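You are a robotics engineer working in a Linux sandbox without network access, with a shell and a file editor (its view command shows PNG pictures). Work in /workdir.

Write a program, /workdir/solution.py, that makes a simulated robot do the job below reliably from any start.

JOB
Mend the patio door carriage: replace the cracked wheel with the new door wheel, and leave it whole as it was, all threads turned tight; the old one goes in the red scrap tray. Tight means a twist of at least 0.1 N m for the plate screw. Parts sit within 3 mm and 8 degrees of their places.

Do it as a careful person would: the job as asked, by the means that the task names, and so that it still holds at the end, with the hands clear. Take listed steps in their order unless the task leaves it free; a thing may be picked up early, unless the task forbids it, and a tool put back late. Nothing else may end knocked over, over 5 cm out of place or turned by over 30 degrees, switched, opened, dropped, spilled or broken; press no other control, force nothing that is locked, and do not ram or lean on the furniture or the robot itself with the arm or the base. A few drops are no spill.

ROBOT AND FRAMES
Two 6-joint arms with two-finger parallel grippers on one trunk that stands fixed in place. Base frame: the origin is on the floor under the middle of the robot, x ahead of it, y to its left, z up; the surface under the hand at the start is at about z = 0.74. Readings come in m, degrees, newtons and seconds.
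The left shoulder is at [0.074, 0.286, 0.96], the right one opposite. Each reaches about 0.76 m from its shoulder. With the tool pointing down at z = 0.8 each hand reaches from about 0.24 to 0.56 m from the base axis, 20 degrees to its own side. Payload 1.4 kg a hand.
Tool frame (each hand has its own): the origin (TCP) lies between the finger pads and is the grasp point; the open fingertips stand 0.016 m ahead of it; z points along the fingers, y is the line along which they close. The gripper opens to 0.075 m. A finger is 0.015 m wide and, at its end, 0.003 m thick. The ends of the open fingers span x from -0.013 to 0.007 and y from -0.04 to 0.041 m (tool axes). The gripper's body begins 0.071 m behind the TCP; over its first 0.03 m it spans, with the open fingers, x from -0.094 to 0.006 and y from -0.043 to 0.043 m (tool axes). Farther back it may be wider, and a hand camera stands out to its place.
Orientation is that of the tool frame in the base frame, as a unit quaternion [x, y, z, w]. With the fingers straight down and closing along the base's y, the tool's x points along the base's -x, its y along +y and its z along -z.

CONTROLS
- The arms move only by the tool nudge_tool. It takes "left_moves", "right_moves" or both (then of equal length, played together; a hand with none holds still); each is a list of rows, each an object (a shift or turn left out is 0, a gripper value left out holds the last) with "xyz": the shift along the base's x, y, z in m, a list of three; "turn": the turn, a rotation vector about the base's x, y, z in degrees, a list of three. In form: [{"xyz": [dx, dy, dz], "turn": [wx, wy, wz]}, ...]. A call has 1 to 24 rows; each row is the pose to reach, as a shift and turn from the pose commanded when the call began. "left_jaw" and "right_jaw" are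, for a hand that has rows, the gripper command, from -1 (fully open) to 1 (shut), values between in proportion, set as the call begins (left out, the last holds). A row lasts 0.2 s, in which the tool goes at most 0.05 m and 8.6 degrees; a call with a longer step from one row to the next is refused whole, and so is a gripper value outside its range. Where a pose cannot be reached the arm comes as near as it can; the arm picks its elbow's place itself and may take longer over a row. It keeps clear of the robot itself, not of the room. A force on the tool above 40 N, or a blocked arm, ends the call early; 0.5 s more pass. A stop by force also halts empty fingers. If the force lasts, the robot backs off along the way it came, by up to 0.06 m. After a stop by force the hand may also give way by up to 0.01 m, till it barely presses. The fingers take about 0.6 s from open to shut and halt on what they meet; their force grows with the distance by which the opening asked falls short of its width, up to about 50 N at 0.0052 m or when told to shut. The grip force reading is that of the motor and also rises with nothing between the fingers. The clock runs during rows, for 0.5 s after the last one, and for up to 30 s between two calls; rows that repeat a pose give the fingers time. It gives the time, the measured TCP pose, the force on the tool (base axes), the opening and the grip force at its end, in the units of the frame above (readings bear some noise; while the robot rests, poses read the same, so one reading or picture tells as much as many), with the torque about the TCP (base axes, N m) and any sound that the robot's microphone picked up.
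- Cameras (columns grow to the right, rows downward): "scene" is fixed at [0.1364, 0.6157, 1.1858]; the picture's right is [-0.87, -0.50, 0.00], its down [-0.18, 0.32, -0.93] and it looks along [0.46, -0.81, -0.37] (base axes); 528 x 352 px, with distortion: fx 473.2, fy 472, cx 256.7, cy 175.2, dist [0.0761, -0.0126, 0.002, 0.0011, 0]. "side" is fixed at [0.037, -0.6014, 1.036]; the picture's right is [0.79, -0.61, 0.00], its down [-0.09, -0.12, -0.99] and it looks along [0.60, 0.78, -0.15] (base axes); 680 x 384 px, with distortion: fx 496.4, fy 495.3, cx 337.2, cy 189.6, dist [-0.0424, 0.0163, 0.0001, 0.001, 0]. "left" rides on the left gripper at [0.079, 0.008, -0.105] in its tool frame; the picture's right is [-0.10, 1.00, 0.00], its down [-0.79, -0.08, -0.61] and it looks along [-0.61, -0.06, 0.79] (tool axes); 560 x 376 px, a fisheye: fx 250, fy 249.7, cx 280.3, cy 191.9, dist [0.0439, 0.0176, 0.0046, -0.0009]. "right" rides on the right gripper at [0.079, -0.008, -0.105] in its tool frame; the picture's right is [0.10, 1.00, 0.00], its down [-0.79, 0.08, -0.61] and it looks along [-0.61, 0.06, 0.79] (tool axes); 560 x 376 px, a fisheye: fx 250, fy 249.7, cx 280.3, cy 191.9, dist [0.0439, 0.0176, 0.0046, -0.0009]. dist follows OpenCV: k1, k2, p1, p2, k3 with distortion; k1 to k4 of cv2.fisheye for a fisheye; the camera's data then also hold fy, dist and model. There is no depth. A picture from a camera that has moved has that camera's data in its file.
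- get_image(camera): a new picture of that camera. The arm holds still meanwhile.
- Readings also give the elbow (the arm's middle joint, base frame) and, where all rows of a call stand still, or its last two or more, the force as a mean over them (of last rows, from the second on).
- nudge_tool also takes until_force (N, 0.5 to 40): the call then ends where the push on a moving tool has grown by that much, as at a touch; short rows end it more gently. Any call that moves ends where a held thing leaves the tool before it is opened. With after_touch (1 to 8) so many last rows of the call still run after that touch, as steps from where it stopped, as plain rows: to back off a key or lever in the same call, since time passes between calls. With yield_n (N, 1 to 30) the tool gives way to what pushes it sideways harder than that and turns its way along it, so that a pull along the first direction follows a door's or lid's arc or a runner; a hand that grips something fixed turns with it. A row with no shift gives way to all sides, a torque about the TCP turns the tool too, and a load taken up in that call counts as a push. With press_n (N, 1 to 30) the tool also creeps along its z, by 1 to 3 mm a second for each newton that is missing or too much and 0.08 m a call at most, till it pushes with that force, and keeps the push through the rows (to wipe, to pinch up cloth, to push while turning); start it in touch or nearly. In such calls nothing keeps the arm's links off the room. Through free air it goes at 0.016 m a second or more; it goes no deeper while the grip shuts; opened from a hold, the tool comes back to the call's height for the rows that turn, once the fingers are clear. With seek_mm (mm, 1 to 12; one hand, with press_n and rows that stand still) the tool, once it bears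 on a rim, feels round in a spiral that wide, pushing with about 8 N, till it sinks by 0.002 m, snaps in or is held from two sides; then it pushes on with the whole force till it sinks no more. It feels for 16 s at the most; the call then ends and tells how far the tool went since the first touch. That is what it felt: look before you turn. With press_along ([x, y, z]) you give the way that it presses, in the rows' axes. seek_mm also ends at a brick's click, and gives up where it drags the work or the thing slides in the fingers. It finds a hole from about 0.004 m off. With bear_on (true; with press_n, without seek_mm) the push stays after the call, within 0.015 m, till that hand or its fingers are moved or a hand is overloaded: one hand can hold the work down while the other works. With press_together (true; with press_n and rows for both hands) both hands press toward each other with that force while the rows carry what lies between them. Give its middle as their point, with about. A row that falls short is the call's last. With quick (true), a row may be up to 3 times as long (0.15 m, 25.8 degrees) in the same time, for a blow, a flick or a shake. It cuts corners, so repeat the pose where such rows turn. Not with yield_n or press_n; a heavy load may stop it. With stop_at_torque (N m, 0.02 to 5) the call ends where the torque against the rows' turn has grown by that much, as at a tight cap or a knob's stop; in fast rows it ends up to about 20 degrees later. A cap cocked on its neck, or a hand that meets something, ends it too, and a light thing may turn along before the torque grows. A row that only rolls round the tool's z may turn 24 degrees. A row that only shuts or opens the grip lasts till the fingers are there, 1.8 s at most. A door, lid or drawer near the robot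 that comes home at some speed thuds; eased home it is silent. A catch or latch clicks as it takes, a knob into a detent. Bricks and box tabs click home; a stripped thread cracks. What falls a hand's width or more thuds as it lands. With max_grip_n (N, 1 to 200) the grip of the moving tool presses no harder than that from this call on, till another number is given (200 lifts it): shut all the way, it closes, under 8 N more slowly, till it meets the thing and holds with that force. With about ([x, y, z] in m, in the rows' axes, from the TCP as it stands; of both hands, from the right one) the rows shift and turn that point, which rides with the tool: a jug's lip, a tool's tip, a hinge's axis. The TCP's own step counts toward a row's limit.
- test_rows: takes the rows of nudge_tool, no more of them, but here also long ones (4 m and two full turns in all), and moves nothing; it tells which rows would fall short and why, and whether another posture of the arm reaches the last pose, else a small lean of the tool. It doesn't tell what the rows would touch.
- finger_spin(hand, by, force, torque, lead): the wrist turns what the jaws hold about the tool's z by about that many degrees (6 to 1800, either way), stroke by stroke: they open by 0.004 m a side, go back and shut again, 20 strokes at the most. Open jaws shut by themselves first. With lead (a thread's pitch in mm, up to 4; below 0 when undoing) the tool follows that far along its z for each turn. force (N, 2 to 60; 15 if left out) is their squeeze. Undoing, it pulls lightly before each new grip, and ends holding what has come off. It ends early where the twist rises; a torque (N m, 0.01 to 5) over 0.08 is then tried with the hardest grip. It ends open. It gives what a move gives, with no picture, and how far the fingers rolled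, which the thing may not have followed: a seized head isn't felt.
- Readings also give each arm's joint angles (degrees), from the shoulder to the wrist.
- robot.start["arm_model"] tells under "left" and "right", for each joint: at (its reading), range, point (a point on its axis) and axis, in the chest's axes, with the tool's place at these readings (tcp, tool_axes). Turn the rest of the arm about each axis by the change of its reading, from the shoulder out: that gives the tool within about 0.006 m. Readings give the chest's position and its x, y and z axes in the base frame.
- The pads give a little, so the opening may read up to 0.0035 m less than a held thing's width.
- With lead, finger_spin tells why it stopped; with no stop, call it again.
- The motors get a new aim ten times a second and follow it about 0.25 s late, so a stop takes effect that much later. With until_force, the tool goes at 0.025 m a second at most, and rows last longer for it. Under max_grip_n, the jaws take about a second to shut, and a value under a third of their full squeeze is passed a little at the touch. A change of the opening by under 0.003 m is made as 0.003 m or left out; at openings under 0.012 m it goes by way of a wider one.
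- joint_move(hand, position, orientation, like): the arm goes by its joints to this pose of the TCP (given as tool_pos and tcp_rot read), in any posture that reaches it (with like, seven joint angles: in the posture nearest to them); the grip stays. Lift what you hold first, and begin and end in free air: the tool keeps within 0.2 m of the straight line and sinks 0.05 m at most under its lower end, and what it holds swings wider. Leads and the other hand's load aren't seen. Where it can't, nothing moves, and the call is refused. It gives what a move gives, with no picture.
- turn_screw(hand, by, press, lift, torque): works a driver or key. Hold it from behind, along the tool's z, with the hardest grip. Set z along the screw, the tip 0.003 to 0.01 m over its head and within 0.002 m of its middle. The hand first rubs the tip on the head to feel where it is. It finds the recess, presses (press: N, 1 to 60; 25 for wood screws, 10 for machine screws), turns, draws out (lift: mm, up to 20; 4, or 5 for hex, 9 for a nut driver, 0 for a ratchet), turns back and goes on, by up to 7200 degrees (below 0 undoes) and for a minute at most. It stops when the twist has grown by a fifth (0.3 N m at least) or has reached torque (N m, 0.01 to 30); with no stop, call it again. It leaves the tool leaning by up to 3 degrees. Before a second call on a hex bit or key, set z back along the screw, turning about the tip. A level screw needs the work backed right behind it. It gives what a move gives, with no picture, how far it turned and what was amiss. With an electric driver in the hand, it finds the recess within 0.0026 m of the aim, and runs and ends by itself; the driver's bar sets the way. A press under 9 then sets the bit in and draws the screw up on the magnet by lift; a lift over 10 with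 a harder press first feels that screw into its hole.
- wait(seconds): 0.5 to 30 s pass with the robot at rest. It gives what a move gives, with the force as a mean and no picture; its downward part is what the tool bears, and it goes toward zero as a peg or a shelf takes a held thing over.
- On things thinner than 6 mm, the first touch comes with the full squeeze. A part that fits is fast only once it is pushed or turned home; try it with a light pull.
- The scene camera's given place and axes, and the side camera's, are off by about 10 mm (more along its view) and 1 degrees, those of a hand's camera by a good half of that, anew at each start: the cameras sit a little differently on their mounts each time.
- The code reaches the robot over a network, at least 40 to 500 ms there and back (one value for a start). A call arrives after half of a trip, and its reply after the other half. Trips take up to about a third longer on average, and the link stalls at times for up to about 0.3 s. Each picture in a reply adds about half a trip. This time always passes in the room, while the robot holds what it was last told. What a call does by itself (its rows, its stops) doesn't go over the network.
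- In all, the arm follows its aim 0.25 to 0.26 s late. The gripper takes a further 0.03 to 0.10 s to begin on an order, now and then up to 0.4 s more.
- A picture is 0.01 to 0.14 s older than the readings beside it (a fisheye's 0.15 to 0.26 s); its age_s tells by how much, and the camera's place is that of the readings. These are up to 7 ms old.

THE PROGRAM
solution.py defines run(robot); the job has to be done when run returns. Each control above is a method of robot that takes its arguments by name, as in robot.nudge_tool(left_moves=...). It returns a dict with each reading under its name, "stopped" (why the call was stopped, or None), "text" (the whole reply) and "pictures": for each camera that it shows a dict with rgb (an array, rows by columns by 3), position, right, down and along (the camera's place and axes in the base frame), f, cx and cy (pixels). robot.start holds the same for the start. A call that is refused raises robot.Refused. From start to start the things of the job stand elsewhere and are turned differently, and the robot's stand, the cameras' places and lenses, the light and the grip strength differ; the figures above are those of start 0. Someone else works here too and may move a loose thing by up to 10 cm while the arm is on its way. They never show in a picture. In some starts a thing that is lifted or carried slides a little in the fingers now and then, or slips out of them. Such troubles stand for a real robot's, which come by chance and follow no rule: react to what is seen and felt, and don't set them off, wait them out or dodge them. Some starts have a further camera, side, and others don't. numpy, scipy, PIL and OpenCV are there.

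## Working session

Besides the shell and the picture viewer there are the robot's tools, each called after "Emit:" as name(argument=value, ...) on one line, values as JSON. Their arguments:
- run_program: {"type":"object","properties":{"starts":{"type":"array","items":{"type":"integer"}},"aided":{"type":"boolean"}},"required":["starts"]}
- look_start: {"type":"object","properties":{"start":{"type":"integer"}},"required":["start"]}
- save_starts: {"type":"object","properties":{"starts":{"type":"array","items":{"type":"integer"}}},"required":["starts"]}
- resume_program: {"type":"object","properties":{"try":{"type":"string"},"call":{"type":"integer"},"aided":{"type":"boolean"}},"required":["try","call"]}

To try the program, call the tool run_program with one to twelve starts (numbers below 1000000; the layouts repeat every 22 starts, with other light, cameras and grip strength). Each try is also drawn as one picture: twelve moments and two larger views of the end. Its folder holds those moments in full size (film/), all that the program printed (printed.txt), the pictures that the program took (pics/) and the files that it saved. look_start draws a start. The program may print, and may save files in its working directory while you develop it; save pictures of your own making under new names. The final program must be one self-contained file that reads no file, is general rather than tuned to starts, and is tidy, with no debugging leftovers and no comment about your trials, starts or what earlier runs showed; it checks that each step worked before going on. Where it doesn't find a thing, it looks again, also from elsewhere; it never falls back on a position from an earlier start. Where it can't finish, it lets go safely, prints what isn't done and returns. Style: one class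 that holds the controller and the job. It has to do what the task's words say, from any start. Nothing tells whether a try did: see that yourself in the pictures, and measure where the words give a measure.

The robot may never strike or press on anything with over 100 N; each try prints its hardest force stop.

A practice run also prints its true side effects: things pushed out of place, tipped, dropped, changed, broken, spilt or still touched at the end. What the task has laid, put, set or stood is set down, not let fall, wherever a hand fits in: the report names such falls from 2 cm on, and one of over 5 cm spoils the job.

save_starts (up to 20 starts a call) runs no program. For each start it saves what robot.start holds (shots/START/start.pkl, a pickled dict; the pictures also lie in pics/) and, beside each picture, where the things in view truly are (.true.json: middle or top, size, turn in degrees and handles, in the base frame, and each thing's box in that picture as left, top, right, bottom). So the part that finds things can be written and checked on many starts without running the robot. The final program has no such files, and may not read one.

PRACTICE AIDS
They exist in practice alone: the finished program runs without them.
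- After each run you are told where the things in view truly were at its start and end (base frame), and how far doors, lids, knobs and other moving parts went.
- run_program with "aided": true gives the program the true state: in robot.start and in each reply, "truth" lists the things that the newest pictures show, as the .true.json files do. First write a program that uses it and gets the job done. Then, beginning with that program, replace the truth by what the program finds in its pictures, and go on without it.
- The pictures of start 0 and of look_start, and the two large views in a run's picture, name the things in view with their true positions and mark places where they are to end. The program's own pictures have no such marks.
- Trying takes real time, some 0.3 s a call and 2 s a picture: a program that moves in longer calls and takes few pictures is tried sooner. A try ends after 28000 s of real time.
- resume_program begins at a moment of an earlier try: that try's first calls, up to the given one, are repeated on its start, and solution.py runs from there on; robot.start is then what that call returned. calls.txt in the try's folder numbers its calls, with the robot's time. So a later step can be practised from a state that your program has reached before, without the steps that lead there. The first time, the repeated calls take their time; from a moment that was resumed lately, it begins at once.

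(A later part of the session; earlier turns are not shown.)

```bash
cd /workdir; cat src/f_job.py
```

```text
    # ------------------------------------------------------------ getting to know the bench

    def calibrate(self, hand, poses):
        """Learns how the arm differs from its readings by looking at the carriage from several sides."""
        for _ in self.lookouts(hand):
            view = self.snap(hand)
            seems = self.spot([view], "stand")
            if seems is not None and hand == "right":
                self.put("stand", upright(seems, BENCH), None)
            if seems is not None and self.sight(view, "stand", near=seems):
                break
        else:
            raise Unfinished("the carriage is nowhere to be seen")
        views = [view]
        for xyz, yaw, pitch in poses:
            goal = self.where("stand") @ hand_pose(xyz, yaw * DEG, pitch * DEG)
            self.travel(hand, self.within_reach(hand, goal))
            views.append(self.look(hand))
        return views

    def survey(self):
        """Finds the carriage and the other things, and sets both arms right."""
        for hand in HANDS:
            view = make_view(self.robot.start["pictures"][hand])
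            for _ in self.lookouts(hand) if not self.find_seat(view, hand) else ():
                if self.find_seat(self.snap(hand), hand):
                    break
        self.add("stand", NOWHERE)
        self.add("body", np.eye(4), "stand")
        self.add("plate", pose((0, 0, PLATE_SEAT)), "body")
        for pin, wheel, spacer in zip(PINS, ("good wheel", "cracked wheel"), ("other spacer", "spacer")):
            self.add(wheel, pose((*pin, WHEEL_SEAT)), "body")
            self.add(spacer, pose((*pin, SPACER_SEAT)), "body")
        views = self.calibrate("right", [((-0.17, -0.03, 0.29), 0, 0), ((-0.05, 0.04, 0.27), 30, 25)])
        for name in ("block", "tray", "new wheel", "leaflet"):
            self.add(name, NOWHERE)
        self.add("driver", pose((0, 0, BLOCK_FLOOR)), "block")
        for name in ("block", "tray", "new wheel"):
            self.find(name, views=views)
        seems = self.spot(views, "leaflet")
        if seems is not None:
            self.put("leaflet", upright(seems, BENCH), None)
        grid = bench_grid(0, 0.01)
        for view in views:
            self.pose_view(view)
            self.bare |= in_sight(view, grid) & (colours(view, grid)["grey"] > 0.5)
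        self.tell_wheels(self.inspect()[-1])
        self.calibrate("left", [((-0.1, 0.12, 0.16), -45, 55)])

    def tell_wheels(self, view):
        """The cracked wheel has yellowed. Notes which of the two pins it is on."""
        rim = circle(0, 0, 0.013, 0.0215, 60)["edges"][:, :3]
        rim = rim[rim[:, 0] < -0.012]
        good, cracked = (colours(view, apply(self.where(name), rim))["yellow"].mean()
                         for name in ("good wheel", "cracked wheel"))
        log("yellow", good, cracked)
        if good > cracked:
            for a, b in (("good wheel", "cracked wheel"), ("other spacer", "spacer")):
                self.things[a]["at"], self.things[b]["at"] = self.things[b]["at"], self.things[a]["at"]
        self.pin = self.things["cracked wheel"]["at"][:2, 3]

    def free_spots(self, name, near):
        """Bare places on the bench with room for a thing and the fingers round it, the nearest first."""
        grid, out, taken = bench_grid(0, 0.01), [], list(self.used_spots)
        points = outer_points(KINDS[name]["shape"])
        places = grid[12:38:2, 10:-10:2].reshape(-1, 3)
        for xyz in places[np.argsort(norm(places[:, :2] - near[:2]))]:
            if any(norm((xyz - each)[:2]) < 0.03 for each in taken):
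                continue
            for at in (standing(xyz, heading(self.where("stand"))) @ lie for lie in KINDS[name]["lies"]):
                covered = apply(at, points)
                cells = np.round((covered - grid[0, 0])[:, :2] / 0.01).astype(int).clip(0, np.array(self.bare.shape) - 1)
                if self.bare[tuple(cells.T)].mean() > 0.9 and all(
                        distance(covered, thing["shape"], self.where(each)).min() > 0.035
                        for each, thing in self.things.items() if each != name):
                    out.append(at)
                    taken.append(xyz)
            if len(out) >= 16 * len(KINDS[name]["lies"]):
                break
        return out

    # ------------------------------------------------------------ carrying things

    def reach_for(self, hand, name, at, grip, margin):
        """The thing's pose at a place, turned, if it is round, so that the hand has room to grip it; or None."""
        places = [at]
        if len(KINDS[name]["half"]) == 1:
            easiest = heading(self.where("stand")) if at[2, 3] > BENCH + 0.01 else self.bearing(hand, at)
            places = [standing(at[:3, 3], easiest + turn * DEG) for turn in sorted(range(-70, 71, 10), key=abs)]
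        for place in places:
            if self.clearance(hand, raised(place @ grip, 0.006), KINDS[name]["width"] + 0.016, name) > margin:
                room = self.room(hand, place @ grip, raised(place @ grip, 0.05))
                if room > 400 * margin:
                    return place
                if room < -25:
                    break
        return None

    def plan(self, name, ways, start, targets):
        """The best of the ways to hold a thing with which it can be both taken and brought to one of the targets."""
        for margin, (hand, pitch) in product(MARGINS[:-1], ways):
            places = (self.reach_for(hand, name, at, pinch(name, pitch), margin) for at in [start] + targets)
            if next(places) is not None and any(place is not None for place in places):
                return hand, pitch
        return None

    def best_place(self, name, way, targets):
        """The first of the targets at which the hand has ample room, or else the most."""
        places = (self.reach_for(way[0], name, at, pinch(name, way[1]), margin) for margin, at in product(MARGINS, targets))
        return next((place for place in places if place is not None), None)

    def take(self, name, way):
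        hand, kind, grip, seated = way[0], KINDS[name], pinch(name, way[1]), self.things[name]["by"] == "body"
        self.make_way(hand)
        self.grip(hand, kind["width"] + 0.016)
        hover = 0.04 if name == "driver" else 0.022
        for height in (0.05, hover + 0.002, None):
            place = self.best_place(name, way, [self.where(name)])
            if place is None:
                raise Trouble(f"there is no room to grip the {name}")
            if height:
                self.travel(hand, raised(place @ grip, height), exactly=True)
                view = self.look(hand)
                if seated:
                    self.find_body(view)
                elif not (self.sight(view, name, kind["doubt"]) or self.sight(view, name, ASKEW, share=0.62)):
                    raise Trouble(f"the {name} is not where it was", name)
        goal = place @ grip
        self.align(hand, raised(goal, hover), (0, 0, 0.016), 1.2 * MM)
        self.sink(hand, goal)
        log_truth(self, "at the " + name, fmt(gap(self.tool(hand), goal)))
        if abs(self.grip(hand, 0, kind["squeeze"]) - kind["width"]) > 3.5 * MM:
            self.grip(hand, kind["width"] + 0.016)
            raise Trouble(f"the fingers missed the {name}", name)
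        slip = gap(inv(self.tool(hand)) @ goal, np.eye(4)) * (1, 0, 1, 0, 1, 0)
        self.things[name].update(at=moved(np.eye(4), slip) @ inv(grip), by=hand, way=way)
        rise = max(0.025, BENCH + PIN_TOP + 0.015 - place[2, 3]) if place[2, 3] > BENCH + 0.01 else 0.025
        self.move(hand, goal, raised(goal, rise), stride=0.007, load=kind["weight"])
        log_truth(self, "lifted " + name, fmt(gap(self.tool(hand), raised(goal, rise))))
        self.find_held(self.look(hand))

    def carry(self, name, ways, targets):
        """Takes a thing up, and returns a target that the hand can bring it to.

        Where no one grip will do for both ends, the thing is laid down in front of the robot and taken anew.
        """
        thing = self.things[name]
        for _ in range(2):
            way = None if thing["way"] else self.plan(name, ways, self.where(name), targets)
            log("plan", name, way)
            if way:
                self.take(name, way)
            place = self.best_place(name, thing["way"], targets) if thing["way"] in ways else None
            if place is not None:
                return place
            spots = self.free_spots(name, np.array([0.37, -0.25] if name == "driver" else [0.39, 0.02]))
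            self.lay_aside(name, [spot for spot in spots if self.plan(name, ways, spot, targets)])
        raise Unfinished(f"the {name} can't be brought to its place")

    def lay(self, name, place, on=None):
        """Sets a held thing down, on the bench or in the tray, and sees that it lies there."""
        thing = self.things[name]
        hand = thing["by"]
        self.travel(hand, raised(place, 0.04) @ inv(thing["at"]), exactly=True)
        view = self.look(hand)
        self.find_held(view)
        if on:
            inside = inv(self.where(on)) @ place
            if not self.sight(view, on, ON_BENCH):
                raise Trouble(f"the {on} is not where it was", on)
            place = self.where(on) @ inside
        goal = place @ inv(thing["at"])
        self.align(hand, raised(goal, 0.035), within=2.5 * MM)
        self.sink(hand, goal, 0.008)
        self.move(hand, raised(goal, -0.002), load=0.0)
        log_truth(self, "laid " + name, fmt(gap(self.tool(hand), goal)))
        self.release(hand, on)
        self.put(name, pose(gap(self.tool(hand), goal)[:3] * (1, 1, 0)) @ place, on)
        self.move(hand, raised(goal, 0.05), stride=0.012)
        if not self.sight(self.look(hand), name, thing["doubt"]):
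            raise Trouble(f"the {name} doesn't lie where it was put", name)

    def lay_aside(self, name, spots, ways=()):
        """Lays a thing on one of these spots of the bench."""
        way = self.things[name]["way"]
        if not way:
            plans = (self.plan(name, some, self.where(name), spots)
                     for some in (ways, LYING_WAYS if name == "driver" else ALL_WAYS))
            way = next(filter(None, plans), None)
            log("plan aside", name, way, len(spots))
            if way:
                self.take(name, way)
        place = self.best_place(name, way, spots) if way else None
        if place is None:
            raise Unfinished(f"the {name} can't be brought within reach")
        self.used_spots.append((place @ inv(LYING) if name == "driver" else place)[:3, 3])
        self.lay(name, place)

    def take_off(self, name, offset):
        """Takes a part off the carriage and lays it near this place in the carriage's frame."""
        if self.things[name]["by"] is not None:
            self.lay_aside(name, self.free_spots(name, apply(self.where("stand"), offset)), FINE_WAYS)

    def scrap(self, name):
        inside = apply(inv(self.where("tray")), self.where(name)[:3, 3])
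        if self.things[name]["way"] or (np.abs(inside) > (0.03, 0.042, 0.012)).any():
            places = [self.where("tray") @ pose((0, y, TRAY_FLOOR)) for y in (0, -0.015, 0.015)]
            self.lay(name, self.carry(name, ALL_WAYS, places), "tray")

    def seat_goal(self, name, turn, height, aside=(0, 0)):
        """The tool's pose for a held part at this height over the carriage's base, above its seat or a little aside."""
        return self.where("body") @ standing((*(self.home(name)[:2, 3] + aside), height), turn) @ inv(self.things[name]["at"])

    def on_carriage(self, name):
        """A thing's place in the carriage's frame."""
        return (inv(self.where("body")) @ self.where(name))[:3, 3]

    def find_pin(self, name, turn, aim):
        """Lowers a held part lightly, here and there round its pin, till it drops over that.

        The plate goes down in one stroke and isn't shaken, since its screws hang loose in it.
        """
        weight, drift = KINDS[name]["weight"], np.zeros(2)
        strokes = [(PLATE_SEAT, 1.5, 0)] if name == "plate" else [(PIN_TOP - 0.003, push, 0.6) for push in (0, 0.6)]
        for count, aside in enumerate(SEARCH + aim):
            if count:
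                self.move("right", self.seat_goal(name, turn, PIN_TOP + 0.007, aside - drift), stride=0.004,
                          load=weight, wiggle=0.6)
            for height, push, wiggle in strokes:
                self.move("right", self.seat_goal(name, turn, height, aside - drift), stride=0.003 if wiggle else 0.005,
                          load=weight - push, wiggle=wiggle)
                log_truth(self, "seeking")
                if self.on_carriage(name)[2] < PIN_TOP - 0.0025:
                    return
            drift += 0.6 * ((self.on_carriage(name) - self.home(name)[:3, 3])[:2] - aside)
        raise Trouble(f"the {name} doesn't find the pin")

    def slip_on(self, name):
        """Slips a part over its pin, or the plate over both with its screws over their threads, and sees that it sits."""
        thing, seat = self.things[name], SEATS[name]
        if thing["by"] == "body":
            return
        turn = heading(self.carry(name, FINE_WAYS, [self.where("body") @ self.home(name)])) - heading(self.where("body"))
        self.travel("right", self.seat_goal(name, turn, PIN_TOP + 0.022), exactly=True)
        for hover in (0.012, 0.005):
            view = self.look("right")
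            self.find_body(view)
            self.find_held(view)
            aim = -self.screws_aside(view) if name == "plate" else np.zeros(2)
            self.align("right", self.seat_goal(name, turn, PIN_TOP + hover, aim), thing["at"][:3, 3], hover / 6)
        log_truth(self, "over the pin")
        self.find_pin(name, turn, aim)
        for push, wiggle in ((1.5, 0), (3, 0.3), (6, 0.4), (12, 0.4)):
            self.move("right", self.seat_goal(name, turn, seat), stride=0.005, load=thing["weight"] - push, wiggle=wiggle)
            log_truth(self, "pushed", self.state["right_wrist_force"])
            if self.on_carriage(name)[2] < seat + 0.7 * MM:
                break
        if self.on_carriage(name)[2] > seat + 2.5 * MM:
            raise Trouble(f"the {name} doesn't go down over the pin")
        goal = self.seat_goal(name, turn, seat)
        self.move("right", goal, load=0.0)
        self.release("right", "body", 0.012)
        thing["at"] = self.home(name)
        self.move("right", raised(goal, 0.05), stride=0.008)
        view = self.look("right")
        self.find_body(view)
        seen = self.refine([view], name, spread(1.0, 1.0))
        log_truth(self, "seated " + name, fmt(gap(thing["at"], self.home(name))))
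        if not seen or norm(gap(thing["at"], self.home(name))[:3]) > 2 * MM:
            raise Trouble(f"the {name} doesn't sit on its seat", name)
        thing["at"] = self.home(name)

    # ------------------------------------------------------------ the driver

    def over_screw(self, index, height):
< truncated lines 277-335 >
...een in its block")
        self.settle("right", goal(start, pitch), wiggle=0.6)
        self.grip("right", 0, 15)
        self.move("right", *(goal(yaw, pitch) for yaw in np.linspace(start, end, 7)))
        self.grip("right", OPEN)
        self.move("right", goal(end, pitch) @ pose((0, 0, -0.06)))
        driver["at"] = standing((0, 0, BLOCK_FLOOR), end - faces - wanted)

    def take_driver(self):
        if self.held("right") == "driver" and not self.things["driver"]["way"]:
            return
        self.stow_driver()
        self.see_driver(0.055, 0.02)
        goal = self.where("driver") @ self.driver_grip()
        self.settle("right", goal, wiggle=0.6)
        if abs(self.grip("right", 0) - KINDS["driver"]["width"]) > 3 * MM:
            self.grip("right", OPEN)
            self.move("right", goal @ pose((0, 0, -0.06)))
            raise Trouble("the fingers missed the driver")
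        self.put("driver", self.where("driver"), "right")
        clear = self.wield(raised(self.where("driver"), BLOCK_TOP + 0.012))
        self.move("right", self.tool("right"), clear, stride=0.012, load=KINDS["driver"]["weight"])
        log_truth(self, "lifted driver")

    def side_pose(self, point):
        """A pose, clear of the right hand, from which the left hand's camera sees the driver's tip at this point."""
        points, right = gripper_points(75)[0], gripper_solids(42) + CAMERA
        for away, yaw in product((0.11, 0.15, 0.2, 0.25, 0.3, 0.35), (-75, -62, -50, -90)):
            goal = standing((*point[:2], 0.9), yaw * DEG) @ hand_pose((-away, 0, 0), 0, 55 * DEG)
            swept = np.vstack([apply(raised(goal, height), points) for height in (0, 0.04, 0.08, 0.13)])
            if distance(swept, right, self.tool("right")).min() > 0.018 and self.room("left", goal) > 2:
                return goal
        return None

    def watch_driver(self, work):
        """Returns the place of the held driver's tip in the frame of the work, as both hands' cameras see it."""
        goal = self.side_pose(self.where("driver")[:3, 3])
        if goal is not None and norm(gap(goal, self.tool("left"))[:3]) > 0.06:
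            self.travel("left", goal)
        views = [self.look(hand) for hand in HANDS]
        for view, doubt in zip(views, (ON_BENCH / 4, None)):
            if work == "block" and self.edges_shown(view, work) > 40:
                self.sight(view, work, doubt)
        if not self.refine(views, "driver", spread(2, 1), self.tool("right")[:3, 3], (1, 3)):
            raise Trouble("the driver can't be made out in the hand")
        log_truth(self, "watched")
        return (inv(self.where(work)) @ self.where("driver"))[:3, 3]

    def steer(self, work, at, within):
        """Brings the held driver to a pose in the frame of the work, till both hands' cameras see its tip there."""
        for _ in range(4):
            self.watch_driver(work)
            goal = self.wield(self.where(work) @ at)
            if not self.align("right", goal, self.things["driver"]["at"][:3, 3], within):
                return

    def insert_driver(self):
        """Stands the held driver in its block."""
        self.make_way("right")
        self.travel("right", self.in_block(BLOCK_TOP + 0.02, 0.07) @ self.driver_grip(), exactly=True)
        view = self.look("right")
        self.find_held(view)
        if not self.sight(view, "block", ON_BENCH):
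            raise Trouble("the block is not where it was", "block")
        self.travel("right", self.wield(self.in_block(BLOCK_TOP + 0.016)), exactly=True)
        self.steer("block", pose((0, 0, BLOCK_TOP + 0.007)), 1.5 * MM)
        self.move("right", self.wield(self.in_block(BLOCK_TOP - 0.016)), stride=0.006)
        tip = self.watch_driver("block")
        log("in the block", np.round(tip / MM, 1))
        if tip[2] > BLOCK_TOP - 0.006 or norm(tip[:2]) > 0.007:
            raise Trouble("the driver doesn't go into its hole")
        self.make_way("right")
        self.move("right", self.wield(self.in_block(BLOCK_FLOOR + 0.002)), stride=0.012)
        self.move("right", self.wield(self.in_block()), load=0.0)
        self.release("right", "block", OPEN)
        self.things["driver"]["at"] = standing((0, 0, BLOCK_FLOOR), heading(self.things["driver"]["at"]))
        self.move("right", self.tool("right") @ pose((0, 0, -0.05)))

    def stow_driver(self):
        """Sees to it that the driver stands in its block, facing the robot, even if it has fallen."""
        driver = self.things["driver"]
        if driver["by"] is None or driver["way"]:
            self.carry("driver", RIGHTING_WAYS, [self.in_block(BLOCK_TOP)])
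        if driver["by"] == "right":
            self.insert_driver()
        self.make_way("right")
        self.grip("right", OPEN)
        for _ in range(5):
            self.see_driver(0.1, 0.035)
            log_truth(self, "stowed", round(heading(driver["at"]) / DEG))
            if abs(heading(driver["at"])) < 15 * DEG:
                return
            self.turn_driver()
        raise Trouble("the driver doesn't turn in its block")

    def bar_shows(self, view):
        """Which way the bar is set, by the coloured end that stands far out; 0 if neither does."""
        ends = apply(self.where("driver"), [[(side * x, 0.004, 0.1025) for x in (0.0235, 0.025, 0.0265)] for side in (-1, 1)])
        red, green = (colours(view, end)[colour].mean() for end, colour in zip(ends, ("red", "green")))
        log("bar", red, green)
        return 0 if abs(red - green) < 0.3 else UNDO if green > red else TIGHTEN

    def set_bar(self, way):
        """The left hand squeezes the driver's bar over: red end in to undo, green end in to tighten."""
        driver = self.things["driver"]
        shown = standing((0.43, -0.03, 1.03), 20 * DEG) @ pose(rotvec=(25 * DEG, 0, 0)) @ pose((0, 0, -0.164))
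        self.travel("right", shown @ inv(driver["at"]), exactly=True)
        self.find_held(self.snap("right"))
        in_hand = driver["at"]
        self.note_bar(None)
        self.grip("left", OPEN)
        self.move("left", self.where("driver") @ bar_pinch(way, 0.13))
        try:
            for force in (6, 15, 30, None):
                self.settle("left", self.where("driver") @ bar_pinch(way, 0.05))
                view = self.snap("left")
                if not self.refine([view], "driver", spread(3, 1.5), self.tool("right")[:3, 3], (1, 3)):
                    raise Trouble("the left hand can't make out the driver")
                if self.bar_shows(view) == way:
                    self.note_bar(way)
                    return
                if force:
                    self.align("left", self.where("driver") @ bar_pinch(way, 0.045), within=1.5 * MM)
                    self.move("left", self.where("driver") @ bar_pinch(way, 0), stride=0.01)
                    log_truth(self, "at the bar")
                    self.grip("left", 0, force)
                    log_truth(self, "pinched", self.width("left"))
                    self.grip("left", OPEN)
                    self.move("left", self.where("driver") @ bar_pinch(way, 0.04), stride=0.015)
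            raise Trouble("the bar doesn't go over")
        finally:
            self.move("left", self.where("driver") @ bar_pinch(way, 0.13))
            driver["at"] = in_hand
            self.make_way("right")

    def bit_goal(self, index, height, back=0.0, turn=0.0):
        """The tool's pose for the bit at this height over where it sits in a tight screw."""
        return self.wield(self.over_screw(index, HEAD_TOP - RECESS + height) @ standing((-back, 0, 0), turn))

    def bit(self, index):
        """How far the bit is from where it sits in a tight screw."""
        return self.on_carriage("driver") - (*SCREWS[index], HEAD_TOP - RECESS)

    def set_bit(self, index):
        """Sets the bit lightly in a screw's recess."""
        rise = self.screw_rise[index]
        self.make_way("right")
        self.travel("right", self.bit_goal(index, 0.032, 0.06), exactly=True)
        view = self.look("right")
        self.find_body(view)
        self.find_held(view)
        self.travel("right", self.bit_goal(index, rise + 0.016), exactly=True)
        self.steer("body", inv(self.where("body")) @ self.over_screw(index, HEAD_TOP - RECESS + rise + 0.0065), 1.0 * MM)
        log_truth(self, "over the screw")
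        aim = self.sink("right", self.bit_goal(index, rise + 0.001), 0.003, self.things["driver"]["at"][:3, 3])
        log_truth(self, "down")
        self.move("right", raised(aim, -0.002 - rise / 2), stride=0.003)
        log_truth(self, "rubbed")
        self.move("right", self.bit_goal(index, self.bit(index)[2]), load=KINDS["driver"]["weight"] - 2.5)
        log_truth(self, "set in")
        self.watch_driver("body")
        if norm(self.bit(index)[:2]) > 2.2 * MM:
            raise Trouble("the bit missed the recess")

    def draw_bit(self, index, way):
        """Takes the bit out of a screw. After tightening it is wedged till the twist is taken off it."""
        height = self.bit(index)[2]
        for turn in (4, 2, 6, 0, 8) if way == TIGHTEN else (0,):
            self.move("right", self.bit_goal(index, height, turn=turn * DEG), load=KINDS["driver"]["weight"] - 1)
            self.move("right", self.bit_goal(index, height + 0.008, turn=turn * DEG), stride=0.004,
                      load=KINDS["driver"]["weight"], wiggle=0.5 if way == TIGHTEN else 0)
            log_truth(self, "drawn", turn, self.state["right_torque"], self.state["right_wrist_force"])
            if self.bit(index)[2] > height + 0.004:
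                break
        self.move("right", self.bit_goal(index, 0.03), stride=0.008)

    def turn_screw(self, index, way):
        """Presses on a screw, which makes the driver run, till the screw is out of its thread or the clutch trips."""
        self.set_bit(index)
        self.move("right", self.bit_goal(index, THREAD / 2), load=KINDS["driver"]["weight"] - 14)
        track, tripped, steady = [], False, False
        while len(track) < 20 and not tripped and not steady:
            track.append(self.bit(index))
            log_truth(self, "running", self.state["right_torque"], self.state["right_wrist_force"])
            tripped = way == TIGHTEN and "click" in self.state["text"]
            steady = len(track) > 5 and np.ptp(track[-4 if way == UNDO else -6:], axis=0).max() < 0.6 * MM
            if norm((track[-1] - track[0])[:2]) > 5 * MM:
                break
            self.pause(0.5)
        tight = tripped or self.state["right_torque"][2] > 0.15
        self.move("right", self.bit_goal(index, track[-1][2] + 0.001), load=KINDS["driver"]["weight"] - 2)
        try:
            self.watch_driver("body")
            end = self.bit(index)
            log_truth(self, "eased", np.round(end / MM, 1), tripped, steady, tight)
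        finally:
            self.draw_bit(index, way)
        log_truth(self, "off the screw")
        done = steady and end[2] > 0.4 * THREAD if way == UNDO else tight and end[2] < 0.4 * THREAD
        if not done or norm(end[:2]) > 3 * MM:
            raise Trouble("the screw didn't go all the way")
        self.screw_rise[index] = THREAD if way == UNDO else 0.0

    def turn_screws(self, way):
        """Undoes or tightens both screws. After trouble with one of them, the other comes first."""
        self.take_driver()
        if self.bar != way:
            self.set_bar(way)
        for index in list(self.screw_order):
            if (self.screw_rise[index] > 0) == (way == TIGHTEN):
                self.screw_order = [1 - index, index]
                self.turn_screw(index, way)
        self.screw_order = [0, 1]

    # ------------------------------------------------------------ the job

    def take_stock(self):
        """Looks whether the loose things still stand where they did."""
        next(self.lookouts("right"))
        view = self.look("right")
        for name in ("block", "tray", "new wheel"):
            if self.edges_shown(view, name) > 40 and not self.sight(view, name, ON_BENCH):
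                self.find(name, views=[view])

    def back_off(self):
        """Lifts both hands off the work."""
        for hand in HANDS:
            name, here = self.held(hand), self.tool(hand)
            self.load[hand] = KINDS[name]["weight"] if name else 0.0
            if (self.where(name) if name else here)[2, 3] < BENCH + 0.08:
                self.move(hand, here, self.within_reach(hand, raised(here, 0.035)), stride=0.01)

    def park(self):
        for hand in HANDS:
            self.make_way(hand)

    def attempt(self, step, *arguments):
        trouble = None
        for _ in range(12):
            try:
                if trouble:
                    self.back_off()
                    if trouble.lost:
                        self.find_again(trouble.lost)
                return step(*arguments)
            except Trouble as error:
                print(f"Trying again: {error}.")
                trouble = error
        raise Unfinished(str(trouble))

    def steps(self):
        return [("find the carriage and the things round it", self.survey),
                ("undo the plate's screws", self.turn_screws, UNDO),
                ("put the driver down", self.stow_driver),
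                ("look over the bench", self.take_stock),
                ("take the plate off", self.take_off, "plate", (-0.12, -0.02, 0)),
                ("take the spacer off", self.take_off, "spacer", (-0.1, 0.13, 0)),
                ("scrap the cracked wheel", self.scrap, "cracked wheel"),
                ("fit the new wheel", self.slip_on, "new wheel"),
                ("fit the spacer", self.slip_on, "spacer"),
                ("fit the plate", self.slip_on, "plate"),
                ("tighten the plate's screws", self.turn_screws, TIGHTEN),
                ("put the driver back", self.stow_driver),
                ("take the hands away", self.park)]

    def let_go(self):
        """Puts down whatever the hands hold, as well as can be, and takes them away."""
        steps = [(self.back_off,)]
        for name in filter(None, map(self.held, HANDS)):
            steps.append((self.stow_driver,) if name == "driver" else
                         (self.lay_aside, name, self.free_spots(name, self.where(name)[:3, 3])))
        for step in steps + [(self.park,)]:
            try:
                self.attempt(*step)
            except (Unfinished, self.robot.Refused) as error:
                print(f"While letting go: {error}.")

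    def work(self):
        steps = self.steps()
        for count, (_, *step) in enumerate(steps):
            try:
                self.attempt(*step)
            except (Unfinished, self.robot.Refused) as error:
                print(f"Stopping: {error}. Not done: {', '.join(each[0] for each in steps[count:-1])}.")
                self.let_go()
                return
        print("The carriage is mended.")


def run(robot):
    CarriageMender(robot).work()
```

```bash
cd /workdir; sed -n 272,340p src/f_job.py; echo ------; cat src/d_shapes.py
```

```text
        thing["at"] = self.home(name)

    # ------------------------------------------------------------ the driver

    def over_screw(self, index, height):
        """The driver's pose with its tip at this height over a screw, turned the way the arm reaches it."""
        at = self.where("body") @ pose((*SCREWS[index], height))
        return standing(at[:3, 3], 0.8 * self.bearing("right", at))

    def in_block(self, height=BLOCK_FLOOR, back=0.0):
        """The driver's pose with its tip at this height in, or over, the block's hole."""
        return self.where("block") @ pose((-back, 0, height))

    def driver_grip(self):
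        """The grip with the least pitch at which the arm reaches both the block and the screws with ease."""
        places = [self.in_block(), self.in_block(BLOCK_TOP), self.over_screw(0, 0.06), self.over_screw(1, 0.06)]
        rooms = {pitch: self.room("right", *(at @ pinch("driver", pitch) for at in places)) for pitch in range(28, 57, 2)}
        pitch = max(rooms, key=lambda each: min(rooms[each], 4))
        if rooms[pitch] < -3:
            raise Unfinished("the driver is out of reach")
        return pinch("driver", pitch)

    def wield(self, at):
        """The tool's pose for the held driver at this pose, or leaning toward the robot if the arm is too short."""
        for lean in range(13):
            goal = at @ pose(rotvec=(0, -lean * DEG, 0)) @ inv(self.things["driver"]["at"])
            if not self.too_far("right", goal):
                break
        return goal

    def note_bar(self, way):
        self.bar, self.things["driver"]["shape"] = way, driver_shape(way)

    def see_driver(self, back, up):
        """Looks at the driver in its block, from this far behind and above the grip. The bar's red end marks its front."""
        driver = self.things["driver"]
        self.travel("right", self.in_block(BLOCK_FLOOR + up, back) @ self.driver_grip(), exactly=True)
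        view = self.look("right")
        if not self.sight(view, "block", ON_BENCH):
            raise Trouble("the block is not where it was", "block")
        if not self.refine([view], "driver", spread((1, 1, 0.3), (0.7, 0.7, 3)), widen=(1, 3)):
            raise Trouble("the driver is not seen in its block", "driver")
        turns, ends = turned(0, 90, 180, -90), [[(side * x, 0, 0.101) for x in (0.017, 0.02, 0.024)] for side in (-1, 1)]
        shown = [colours(view, apply(self.where("driver") @ turn, ends)) for turn in turns]
        merits = [each["red"][0].mean() + each["green"][1].mean() for each in shown]
        log("faces", np.round(merits, 2))
        driver["at"] = driver["at"] @ turns[np.argmax(merits + np.array([0.25, 0, 0, 0]))]

    def turn_driver(self):
        """Turns the driver in its block by one stroke toward the way that the block faces."""
        driver, middle = self.things["driver"], self.bearing("right", self.where("block"))

        def goal(yaw, pitch):
            return standing(self.where("driver")[:3, 3], middle + yaw) @ pinch("driver", pitch)

        wanted = -heading(driver["at"])
        slack = 10 * DEG * np.sign(wanted)
        faces = wrap(heading(self.where("driver")) - middle + slack, 90 * DEG) - slack
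        start, end = np.clip([faces, faces + wanted], -45 * DEG, 45 * DEG)
        pitch = max(range(36, 91, 6), key=lambda each: min(self.room("right", goal(start, each), goal(end, each)), 4))
        log("turn driver", np.degrees([wanted, faces, start, end]), pitch)
        self.travel("right", goal(start, pitch) @ pose((0, 0, -0.06)), exactly=True)
        if not self.sight(self.look("right"), "driver"):
            raise Trouble("the driver is not seen in its block")
        self.settle("right", goal(start, pitch), wiggle=0.6)
        self.grip("right", 0, 15)
        self.move("right", *(goal(yaw, pitch) for yaw in np.linspace(start, end, 7)))
        self.grip("right", OPEN)
        self.move("right", goal(end, pitch) @ pose((0, 0, -0.06)))
------


# ---------------------------------------------------------------- the things, measured in m
# Each frame lies under its thing's middle. The carriage's has y along the plate and the wheels toward -x.

BENCH = 0.74
PINS = [(-0.006, y) for y in (-0.04, 0.04)]
SCREWS = [(0.0, y) for y in (-0.094, 0.094)]
WHEEL_SEAT, SPACER_SEAT, PLATE_SEAT, PIN_TOP = 0.0157, 0.0315, 0.0382, 0.045
PLATE_THICK, HEAD_TOP, RECESS, THREAD = 0.0066, 0.05, 0.0027, 0.004
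BLOCK_TOP, BLOCK_FLOOR, TRAY_FLOOR, BAR_TRAVEL = 0.07, 0.006, 0.004, 0.005

STAND = box(-0.044, 0.042, -0.1279, 0.1279, 0, 0.0069) + box(-0.0319, 0.0295, -0.1141, 0.1141, 0.0069, 0.0137)
STAND += [piece for x in (-0.0371, 0.035) for y in (-0.1211, 0.1211)
          for piece in disc(x, y, 0.0069, 0.009, 0.0025, "t", 8)]
STAND += box(0.08, 0.1106, -0.1001, -0.0199, 0, 0.0128)
BODY = [piece for ends in ((-0.1053, -0.0831), (0.0831, 0.1053))
        for piece in box(-0.0231, 0.0231, *ends, 0.0137, 0.0379, "ts")]
BODY += box(0.0192, 0.0231, -0.0831, 0.0831, 0.0137, 0.037, "t") + [circle(*xy, 0.0379, 0.0029, 10) for xy in SCREWS]
BODY += [piece for xy in PINS for piece in disc(*xy, 0.0137, 0.0428, 0.006, "s")]
PLATE = box(-0.0231, 0.0231, -0.1052, 0.1052, 0, PLATE_THICK, "tb") + [circle(*xy, PLATE_THICK, 0.0063) for xy in PINS]
PLATE += box(-0.0056, 0.0056, -0.0245, 0.0245, PLATE_THICK, 0.018, "tb")
PLATE += [piece for xy in SCREWS for piece in disc(*xy, PLATE_THICK, 0.016, 0.0055, "")]
HEAD = disc(0, 0, 0, 0.0031, 0.0053, "tb", 20)
WHEEL = disc(0, 0, 0.0012, 0.0148, 0.022, "tb", 40) + [circle(0, 0, 0.0148, 0.006, 14)]
SPACER = disc(0, 0, 0, 0.0058, 0.012, "tb", 32)
BLOCK = box(-0.035, 0.035, -0.0525, 0.0525, 0, BLOCK_TOP) + [circle(0, 0, BLOCK_TOP, 0.0054, 14)]
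TRAY = box(-0.048, 0.048, -0.06, 0.06, 0, 0.027)[1:] + box(-0.048, 0.048, -0.06, 0.06, 0, TRAY_FLOOR, "")
TRAY += [box(*wall, 0, 0.027, "")[0] for wall in ((-0.048, -0.044, -0.06, 0.06), (0.044, 0.048, -0.06, 0.06),
                                                  (-0.048, 0.048, -0.06, -0.056), (-0.048, 0.048, 0.056, 0.06))]
BOARD = [(-0.05, -0.21, 0.002), (-0.05, 0.21, 0.002), (0.1, 0.21, 0.265), (0.1, -0.21, 0.265)]
LEAFLET = outline(BOARD, step=8 * MM) + [solid(BOARD + [(0.14, y, 0) for y in (-0.21, 0.21)])]


def driver_shape(bar=None):
    """The driver with its tip at the origin. Where it is known which way the bar is set, that and the pads show too."""
    corners = [disc(x, y, 0.118, 0.22, 0.006, "s", step=5 * MM) for x in (-0.015, 0.015) for y in (-0.015, 0.015)]
    out = [corner[1] for corner in corners] + [solid(np.vstack([corner[0]["corners"] for corner in corners]))]
    for side in (-1, 1):
        out += [line((side * 0.0195, -0.012, z), (side * 0.0195, 0.012, z)) for z in (0.1135, 0.2193)]
        out += [line((-0.012, side * 0.0195, z), (0.012, side * 0.0195, z)) for z in (0.1135, 0.2193)]
    out += disc(0, 0, 0.0944, 0.1135, 0.0142, "bs", 30) + disc(0, 0, 0.0866, 0.0944, 0.0142, "bs", 14, foot=0.007)
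    out += disc(0, 0, 0.007, 0.0866, 0.003, "s") + disc(0, 0, 0, 0.007, 0.0029, "s", step=2 * MM, foot=0.0007)
    if bar is not None:
        shift = bar * BAR_TRAVEL
        out += box(shift - 0.0254, shift + 0.0254, -0.004, 0.004, 0.0984, 0.1067, step=3 * MM, trim=0.5 * MM)
        for y in (-0.0213, 0.0213):
            out += outline([(x, y, z) for x, z, _ in rectangle(-0.013, 0.013, 0.1263, 0.1903, 0)])
    return out


def turned(*yaws):
    return [standing((0, 0, 0), yaw * DEG) for yaw in yaws]


# The driver on its side, with the handle over the origin.
LYING = pose((0.166, 0, 0.021), (0, -90 * DEG, 0)) @ turned(180)[0]
# The doubt about a thing that stands flat on the bench, and about one that may lean on something.
ON_BENCH, ASKEW = spread((5, 5, 0.01), (0.01, 0.01, 4)), spread(6, 7)

# How each kind of thing looks from above: its colour, the height where that shows, its half sizes or radius,
# the ways and heights at which it may lie under that outline, and how rough a first guess and a later one are.
# For what gets carried: its width between the fingers, the height of their tips, the squeeze and its weight in N.
USUAL = {"lies": turned(0), "levels": (0,), "rough": spread((7, 7, 2), (0.5, 0.5, 6)), "doubt": ON_BENCH}
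KINDS = {
    "stand": {"shape": STAND, "colour": "blue", "top": 0.01, "half": (0.043, 0.128),
              "rough": spread((12, 12, 15), (3, 3, 5))},
    "body": {"shape": BODY},
    "block": {"shape": BLOCK, "colour": "yellow", "top": 0.05, "half": (0.04, 0.055),
              "lies": turned(*range(-60, 91, 30))},
    "tray": {"shape": TRAY, "colour": "red", "top": 0.016, "half": (0.05, 0.062), "lies": turned(*range(-60, 91, 30))},
    "leaflet": {"shape": LEAFLET, "colour": "white", "top": 0.0, "half": (0.05, 0.22),
                "rough": spread((7, 28, 2), (0.5, 0.5, 6))},
    "driver": {"shape": driver_shape(), "colour": "deep blue", "top": 0.03, "half": (0.028, 0.057),
               "lies": [turn @ LYING for turn in turned(90, -90)], "levels": (0, 0.025), "rough": spread(9, (9, 9, 7)),
               "doubt": spread(4, 2.5), "width": 0.042, "squeeze": 200, "weight": 3.1},
    "plate": {"shape": PLATE, "colour": "white", "top": 0.006, "half": (0.023, 0.105),
              "width": 0.051, "tips": 0.008, "squeeze": 40, "weight": 2.7},
    "new wheel": {"shape": WHEEL, "colour": "white", "top": 0.012, "half": (0.023,),
                  "width": 0.043, "tips": 0.003, "squeeze": 25, "weight": 0.2},
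    "cracked wheel": {"shape": WHEEL, "colour": "yellow", "top": 0.012, "half": (0.023,),
                      "width": 0.043, "tips": 0.003, "squeeze": 25, "weight": 0.2},
    "spacer": {"shape": SPACER, "colour": "yellow", "top": 0.005, "half": (0.013,),
               "width": 0.023, "tips": 0.001, "squeeze": 20, "weight": 0.1},
    "good wheel": {"shape": WHEEL},
    "other spacer": {"shape": SPACER},
}
KINDS = {name: {**USUAL, **kind} for name, kind in KINDS.items()}
SEATS = {"cracked wheel": WHEEL_SEAT, "new wheel": WHEEL_SEAT, "spacer": SPACER_SEAT, "plate": PLATE_SEAT}


def finger_outline(width):
    """The edges of both fingers that their own camera sees, in the tool's frame."""
    back = np.array([(5.25, 3.3, 15), (5.3, 4.6, 8), (5.5, 6.45, -4), (5.65, 9.45, -16), (5.8, 15.35, -30),
                     (6.0, 20.2, -42), (6.1, 24.9, -54)]) * MM
    face = np.array([(-3.3, 0, 15.5), (-12.8, 0.33, 8), (-22.8, 0.52, -4), (-33.1, 1.35, -15)]) * MM
    tip = np.array([(5.25, 0.4, 16), (5.25, 2.6, 16)]) * MM
    out = []
    for side in (-1, 1):
        for corners, step in ((back, 2 * MM), (face, 3 * MM), (tip, 0.4 * MM)):
            corners = (corners + (0, width / 2, 0)) * (1, side, 1)
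            out += [line(a, b, step, 0) for a, b in zip(corners, corners[1:])]
    return out


@lru_cache(maxsize=None)
def gripper_solids(millimetres):
    """The gripper's fingers, at an opening of so many mm, and its body, in the tool's frame."""
    sections = np.array([(-4, 3.4, 16), (-14, 4.6, 8), (-34, 9.5, -16), (-66, 22, -46), (-94, 26, -66)]) * MM
    out = [solid([(x, side * (millimetres * MM / 2 + y), z) for far, thick, z in pair
                  for x in (far, 0.006) for y in (0, thick)])
           for side in (-1, 1) for pair in zip(sections, sections[1:])]
    return out + box(-0.09, 0.008, -0.05, 0.05, -0.09, -0.06, "") + box(-0.075, -0.013, -0.03, 0.03, -0.25, -0.09, "")


CAMERA = box(0.075, 0.1, -0.02, 0.02, -0.128, -0.103, "") + box(0, 0.075, -0.004, 0.004, -0.125, -0.115, "")


@lru_cache(maxsize=None)
def gripper_points(millimetres):
    """Points all over the gripper and its camera, and how much room each of them wants."""
    points = outer_points(gripper_solids(millimetres) + CAMERA)
    return points, np.minimum(0.08 * (0.016 - points[:, 2]), 0.008)


# ---------------------------------------------------------------- colours, and first guesses of where things are

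CELL = 4 * MM


def bench_grid(height, cell=CELL):
    axes = np.arange(0.2, 0.85, cell), np.arange(-0.6, 0.4, cell), [BENCH + height]
    return np.stack(np.meshgrid(*axes, indexing="ij"), -1)[:, :, 0]


def colours(view, points):
    """How much, from 0 to 1, the view shows each colour at these points. The bench is taken to be grey."""
    if "grey" not in view:
        spots = bench_grid(0, 0.02)[2:-8, 7:-7]
        spots = spots[in_sight(view, spots)]
        view["grey"] = np.median(sample(view["image"], project(view, spots)), 0) if len(spots) > 40 else 110
    r, g, b = np.moveaxis(np.log((sample(view["image"], project(view, points)) + 8) / (view["grey"] + 8)), -1, 0)
    signs = {"blue": b - r - 0.28, "deep blue": b - r - 1.1, "red": r - g - 0.55, "green": g - np.maximum(r, b) - 0.25,
             "yellow": np.minimum(r - b - 0.32, 0.55 - r + g), "white": np.minimum(g - 0.3, 0.32 - np.abs(r - b)),
             "grey": np.minimum(0.2 - np.abs(r - b), 0.7 - np.abs(g))}
    return {name: (0.5 + 5 * sign).clip(0, 1) for name, sign in signs.items()}


def guesses(view, kind, level=0.0):
    """The upright poses at which the view shows most of the kind's colour, with little of it round about."""
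    grid = bench_grid(level + kind["top"])
    seen = in_sight(view, grid).astype(np.float32)
    colour = (colours(view, grid)[kind["colour"]] * seen).astype(np.float32)
    reach = int(norm(np.array(kind["half"])) / CELL) + 6
    x, y = np.mgrid[-reach:reach + 1, -reach:reach + 1] * CELL
    yaws = np.arange(-90, 90, 10) * DEG if len(kind["half"]) == 2 else [0.0]
    scores = []
    for yaw in yaws:
        along = np.abs([x * np.cos(yaw) + y * np.sin(yaw), y * np.cos(yaw) - x * np.sin(yaw)])
        beyond = (np.array([np.hypot(x, y)] if len(yaws) == 1 else along).T - kind["half"]).max(-1).T
        shares = []
        for zone in (beyond < 0, (beyond > 0.004) & (beyond < 0.02)):
            zone = (zone / zone.sum()).astype(np.float32)
            sums = [cv2.filter2D(layer, -1, zone, borderType=cv2.BORDER_CONSTANT) for layer in (colour, seen)]
            shares.append(sums[0] / np.maximum(sums[1], 0.7))
        scores.append(shares[0] - shares[1])
    best, out = np.max(scores, 0), []
    while len(out) < 3 and best.max() > 0.12:
        i, j = np.unravel_index(best.argmax(), best.shape)
        out.append(standing((*grid[i, j, :2], BENCH + level), yaws[np.argmax([score[i, j] for score in scores])]))
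        best[norm(grid - grid[i, j]) < 1.5 * min(kind["half"])] = 0
    return out
```

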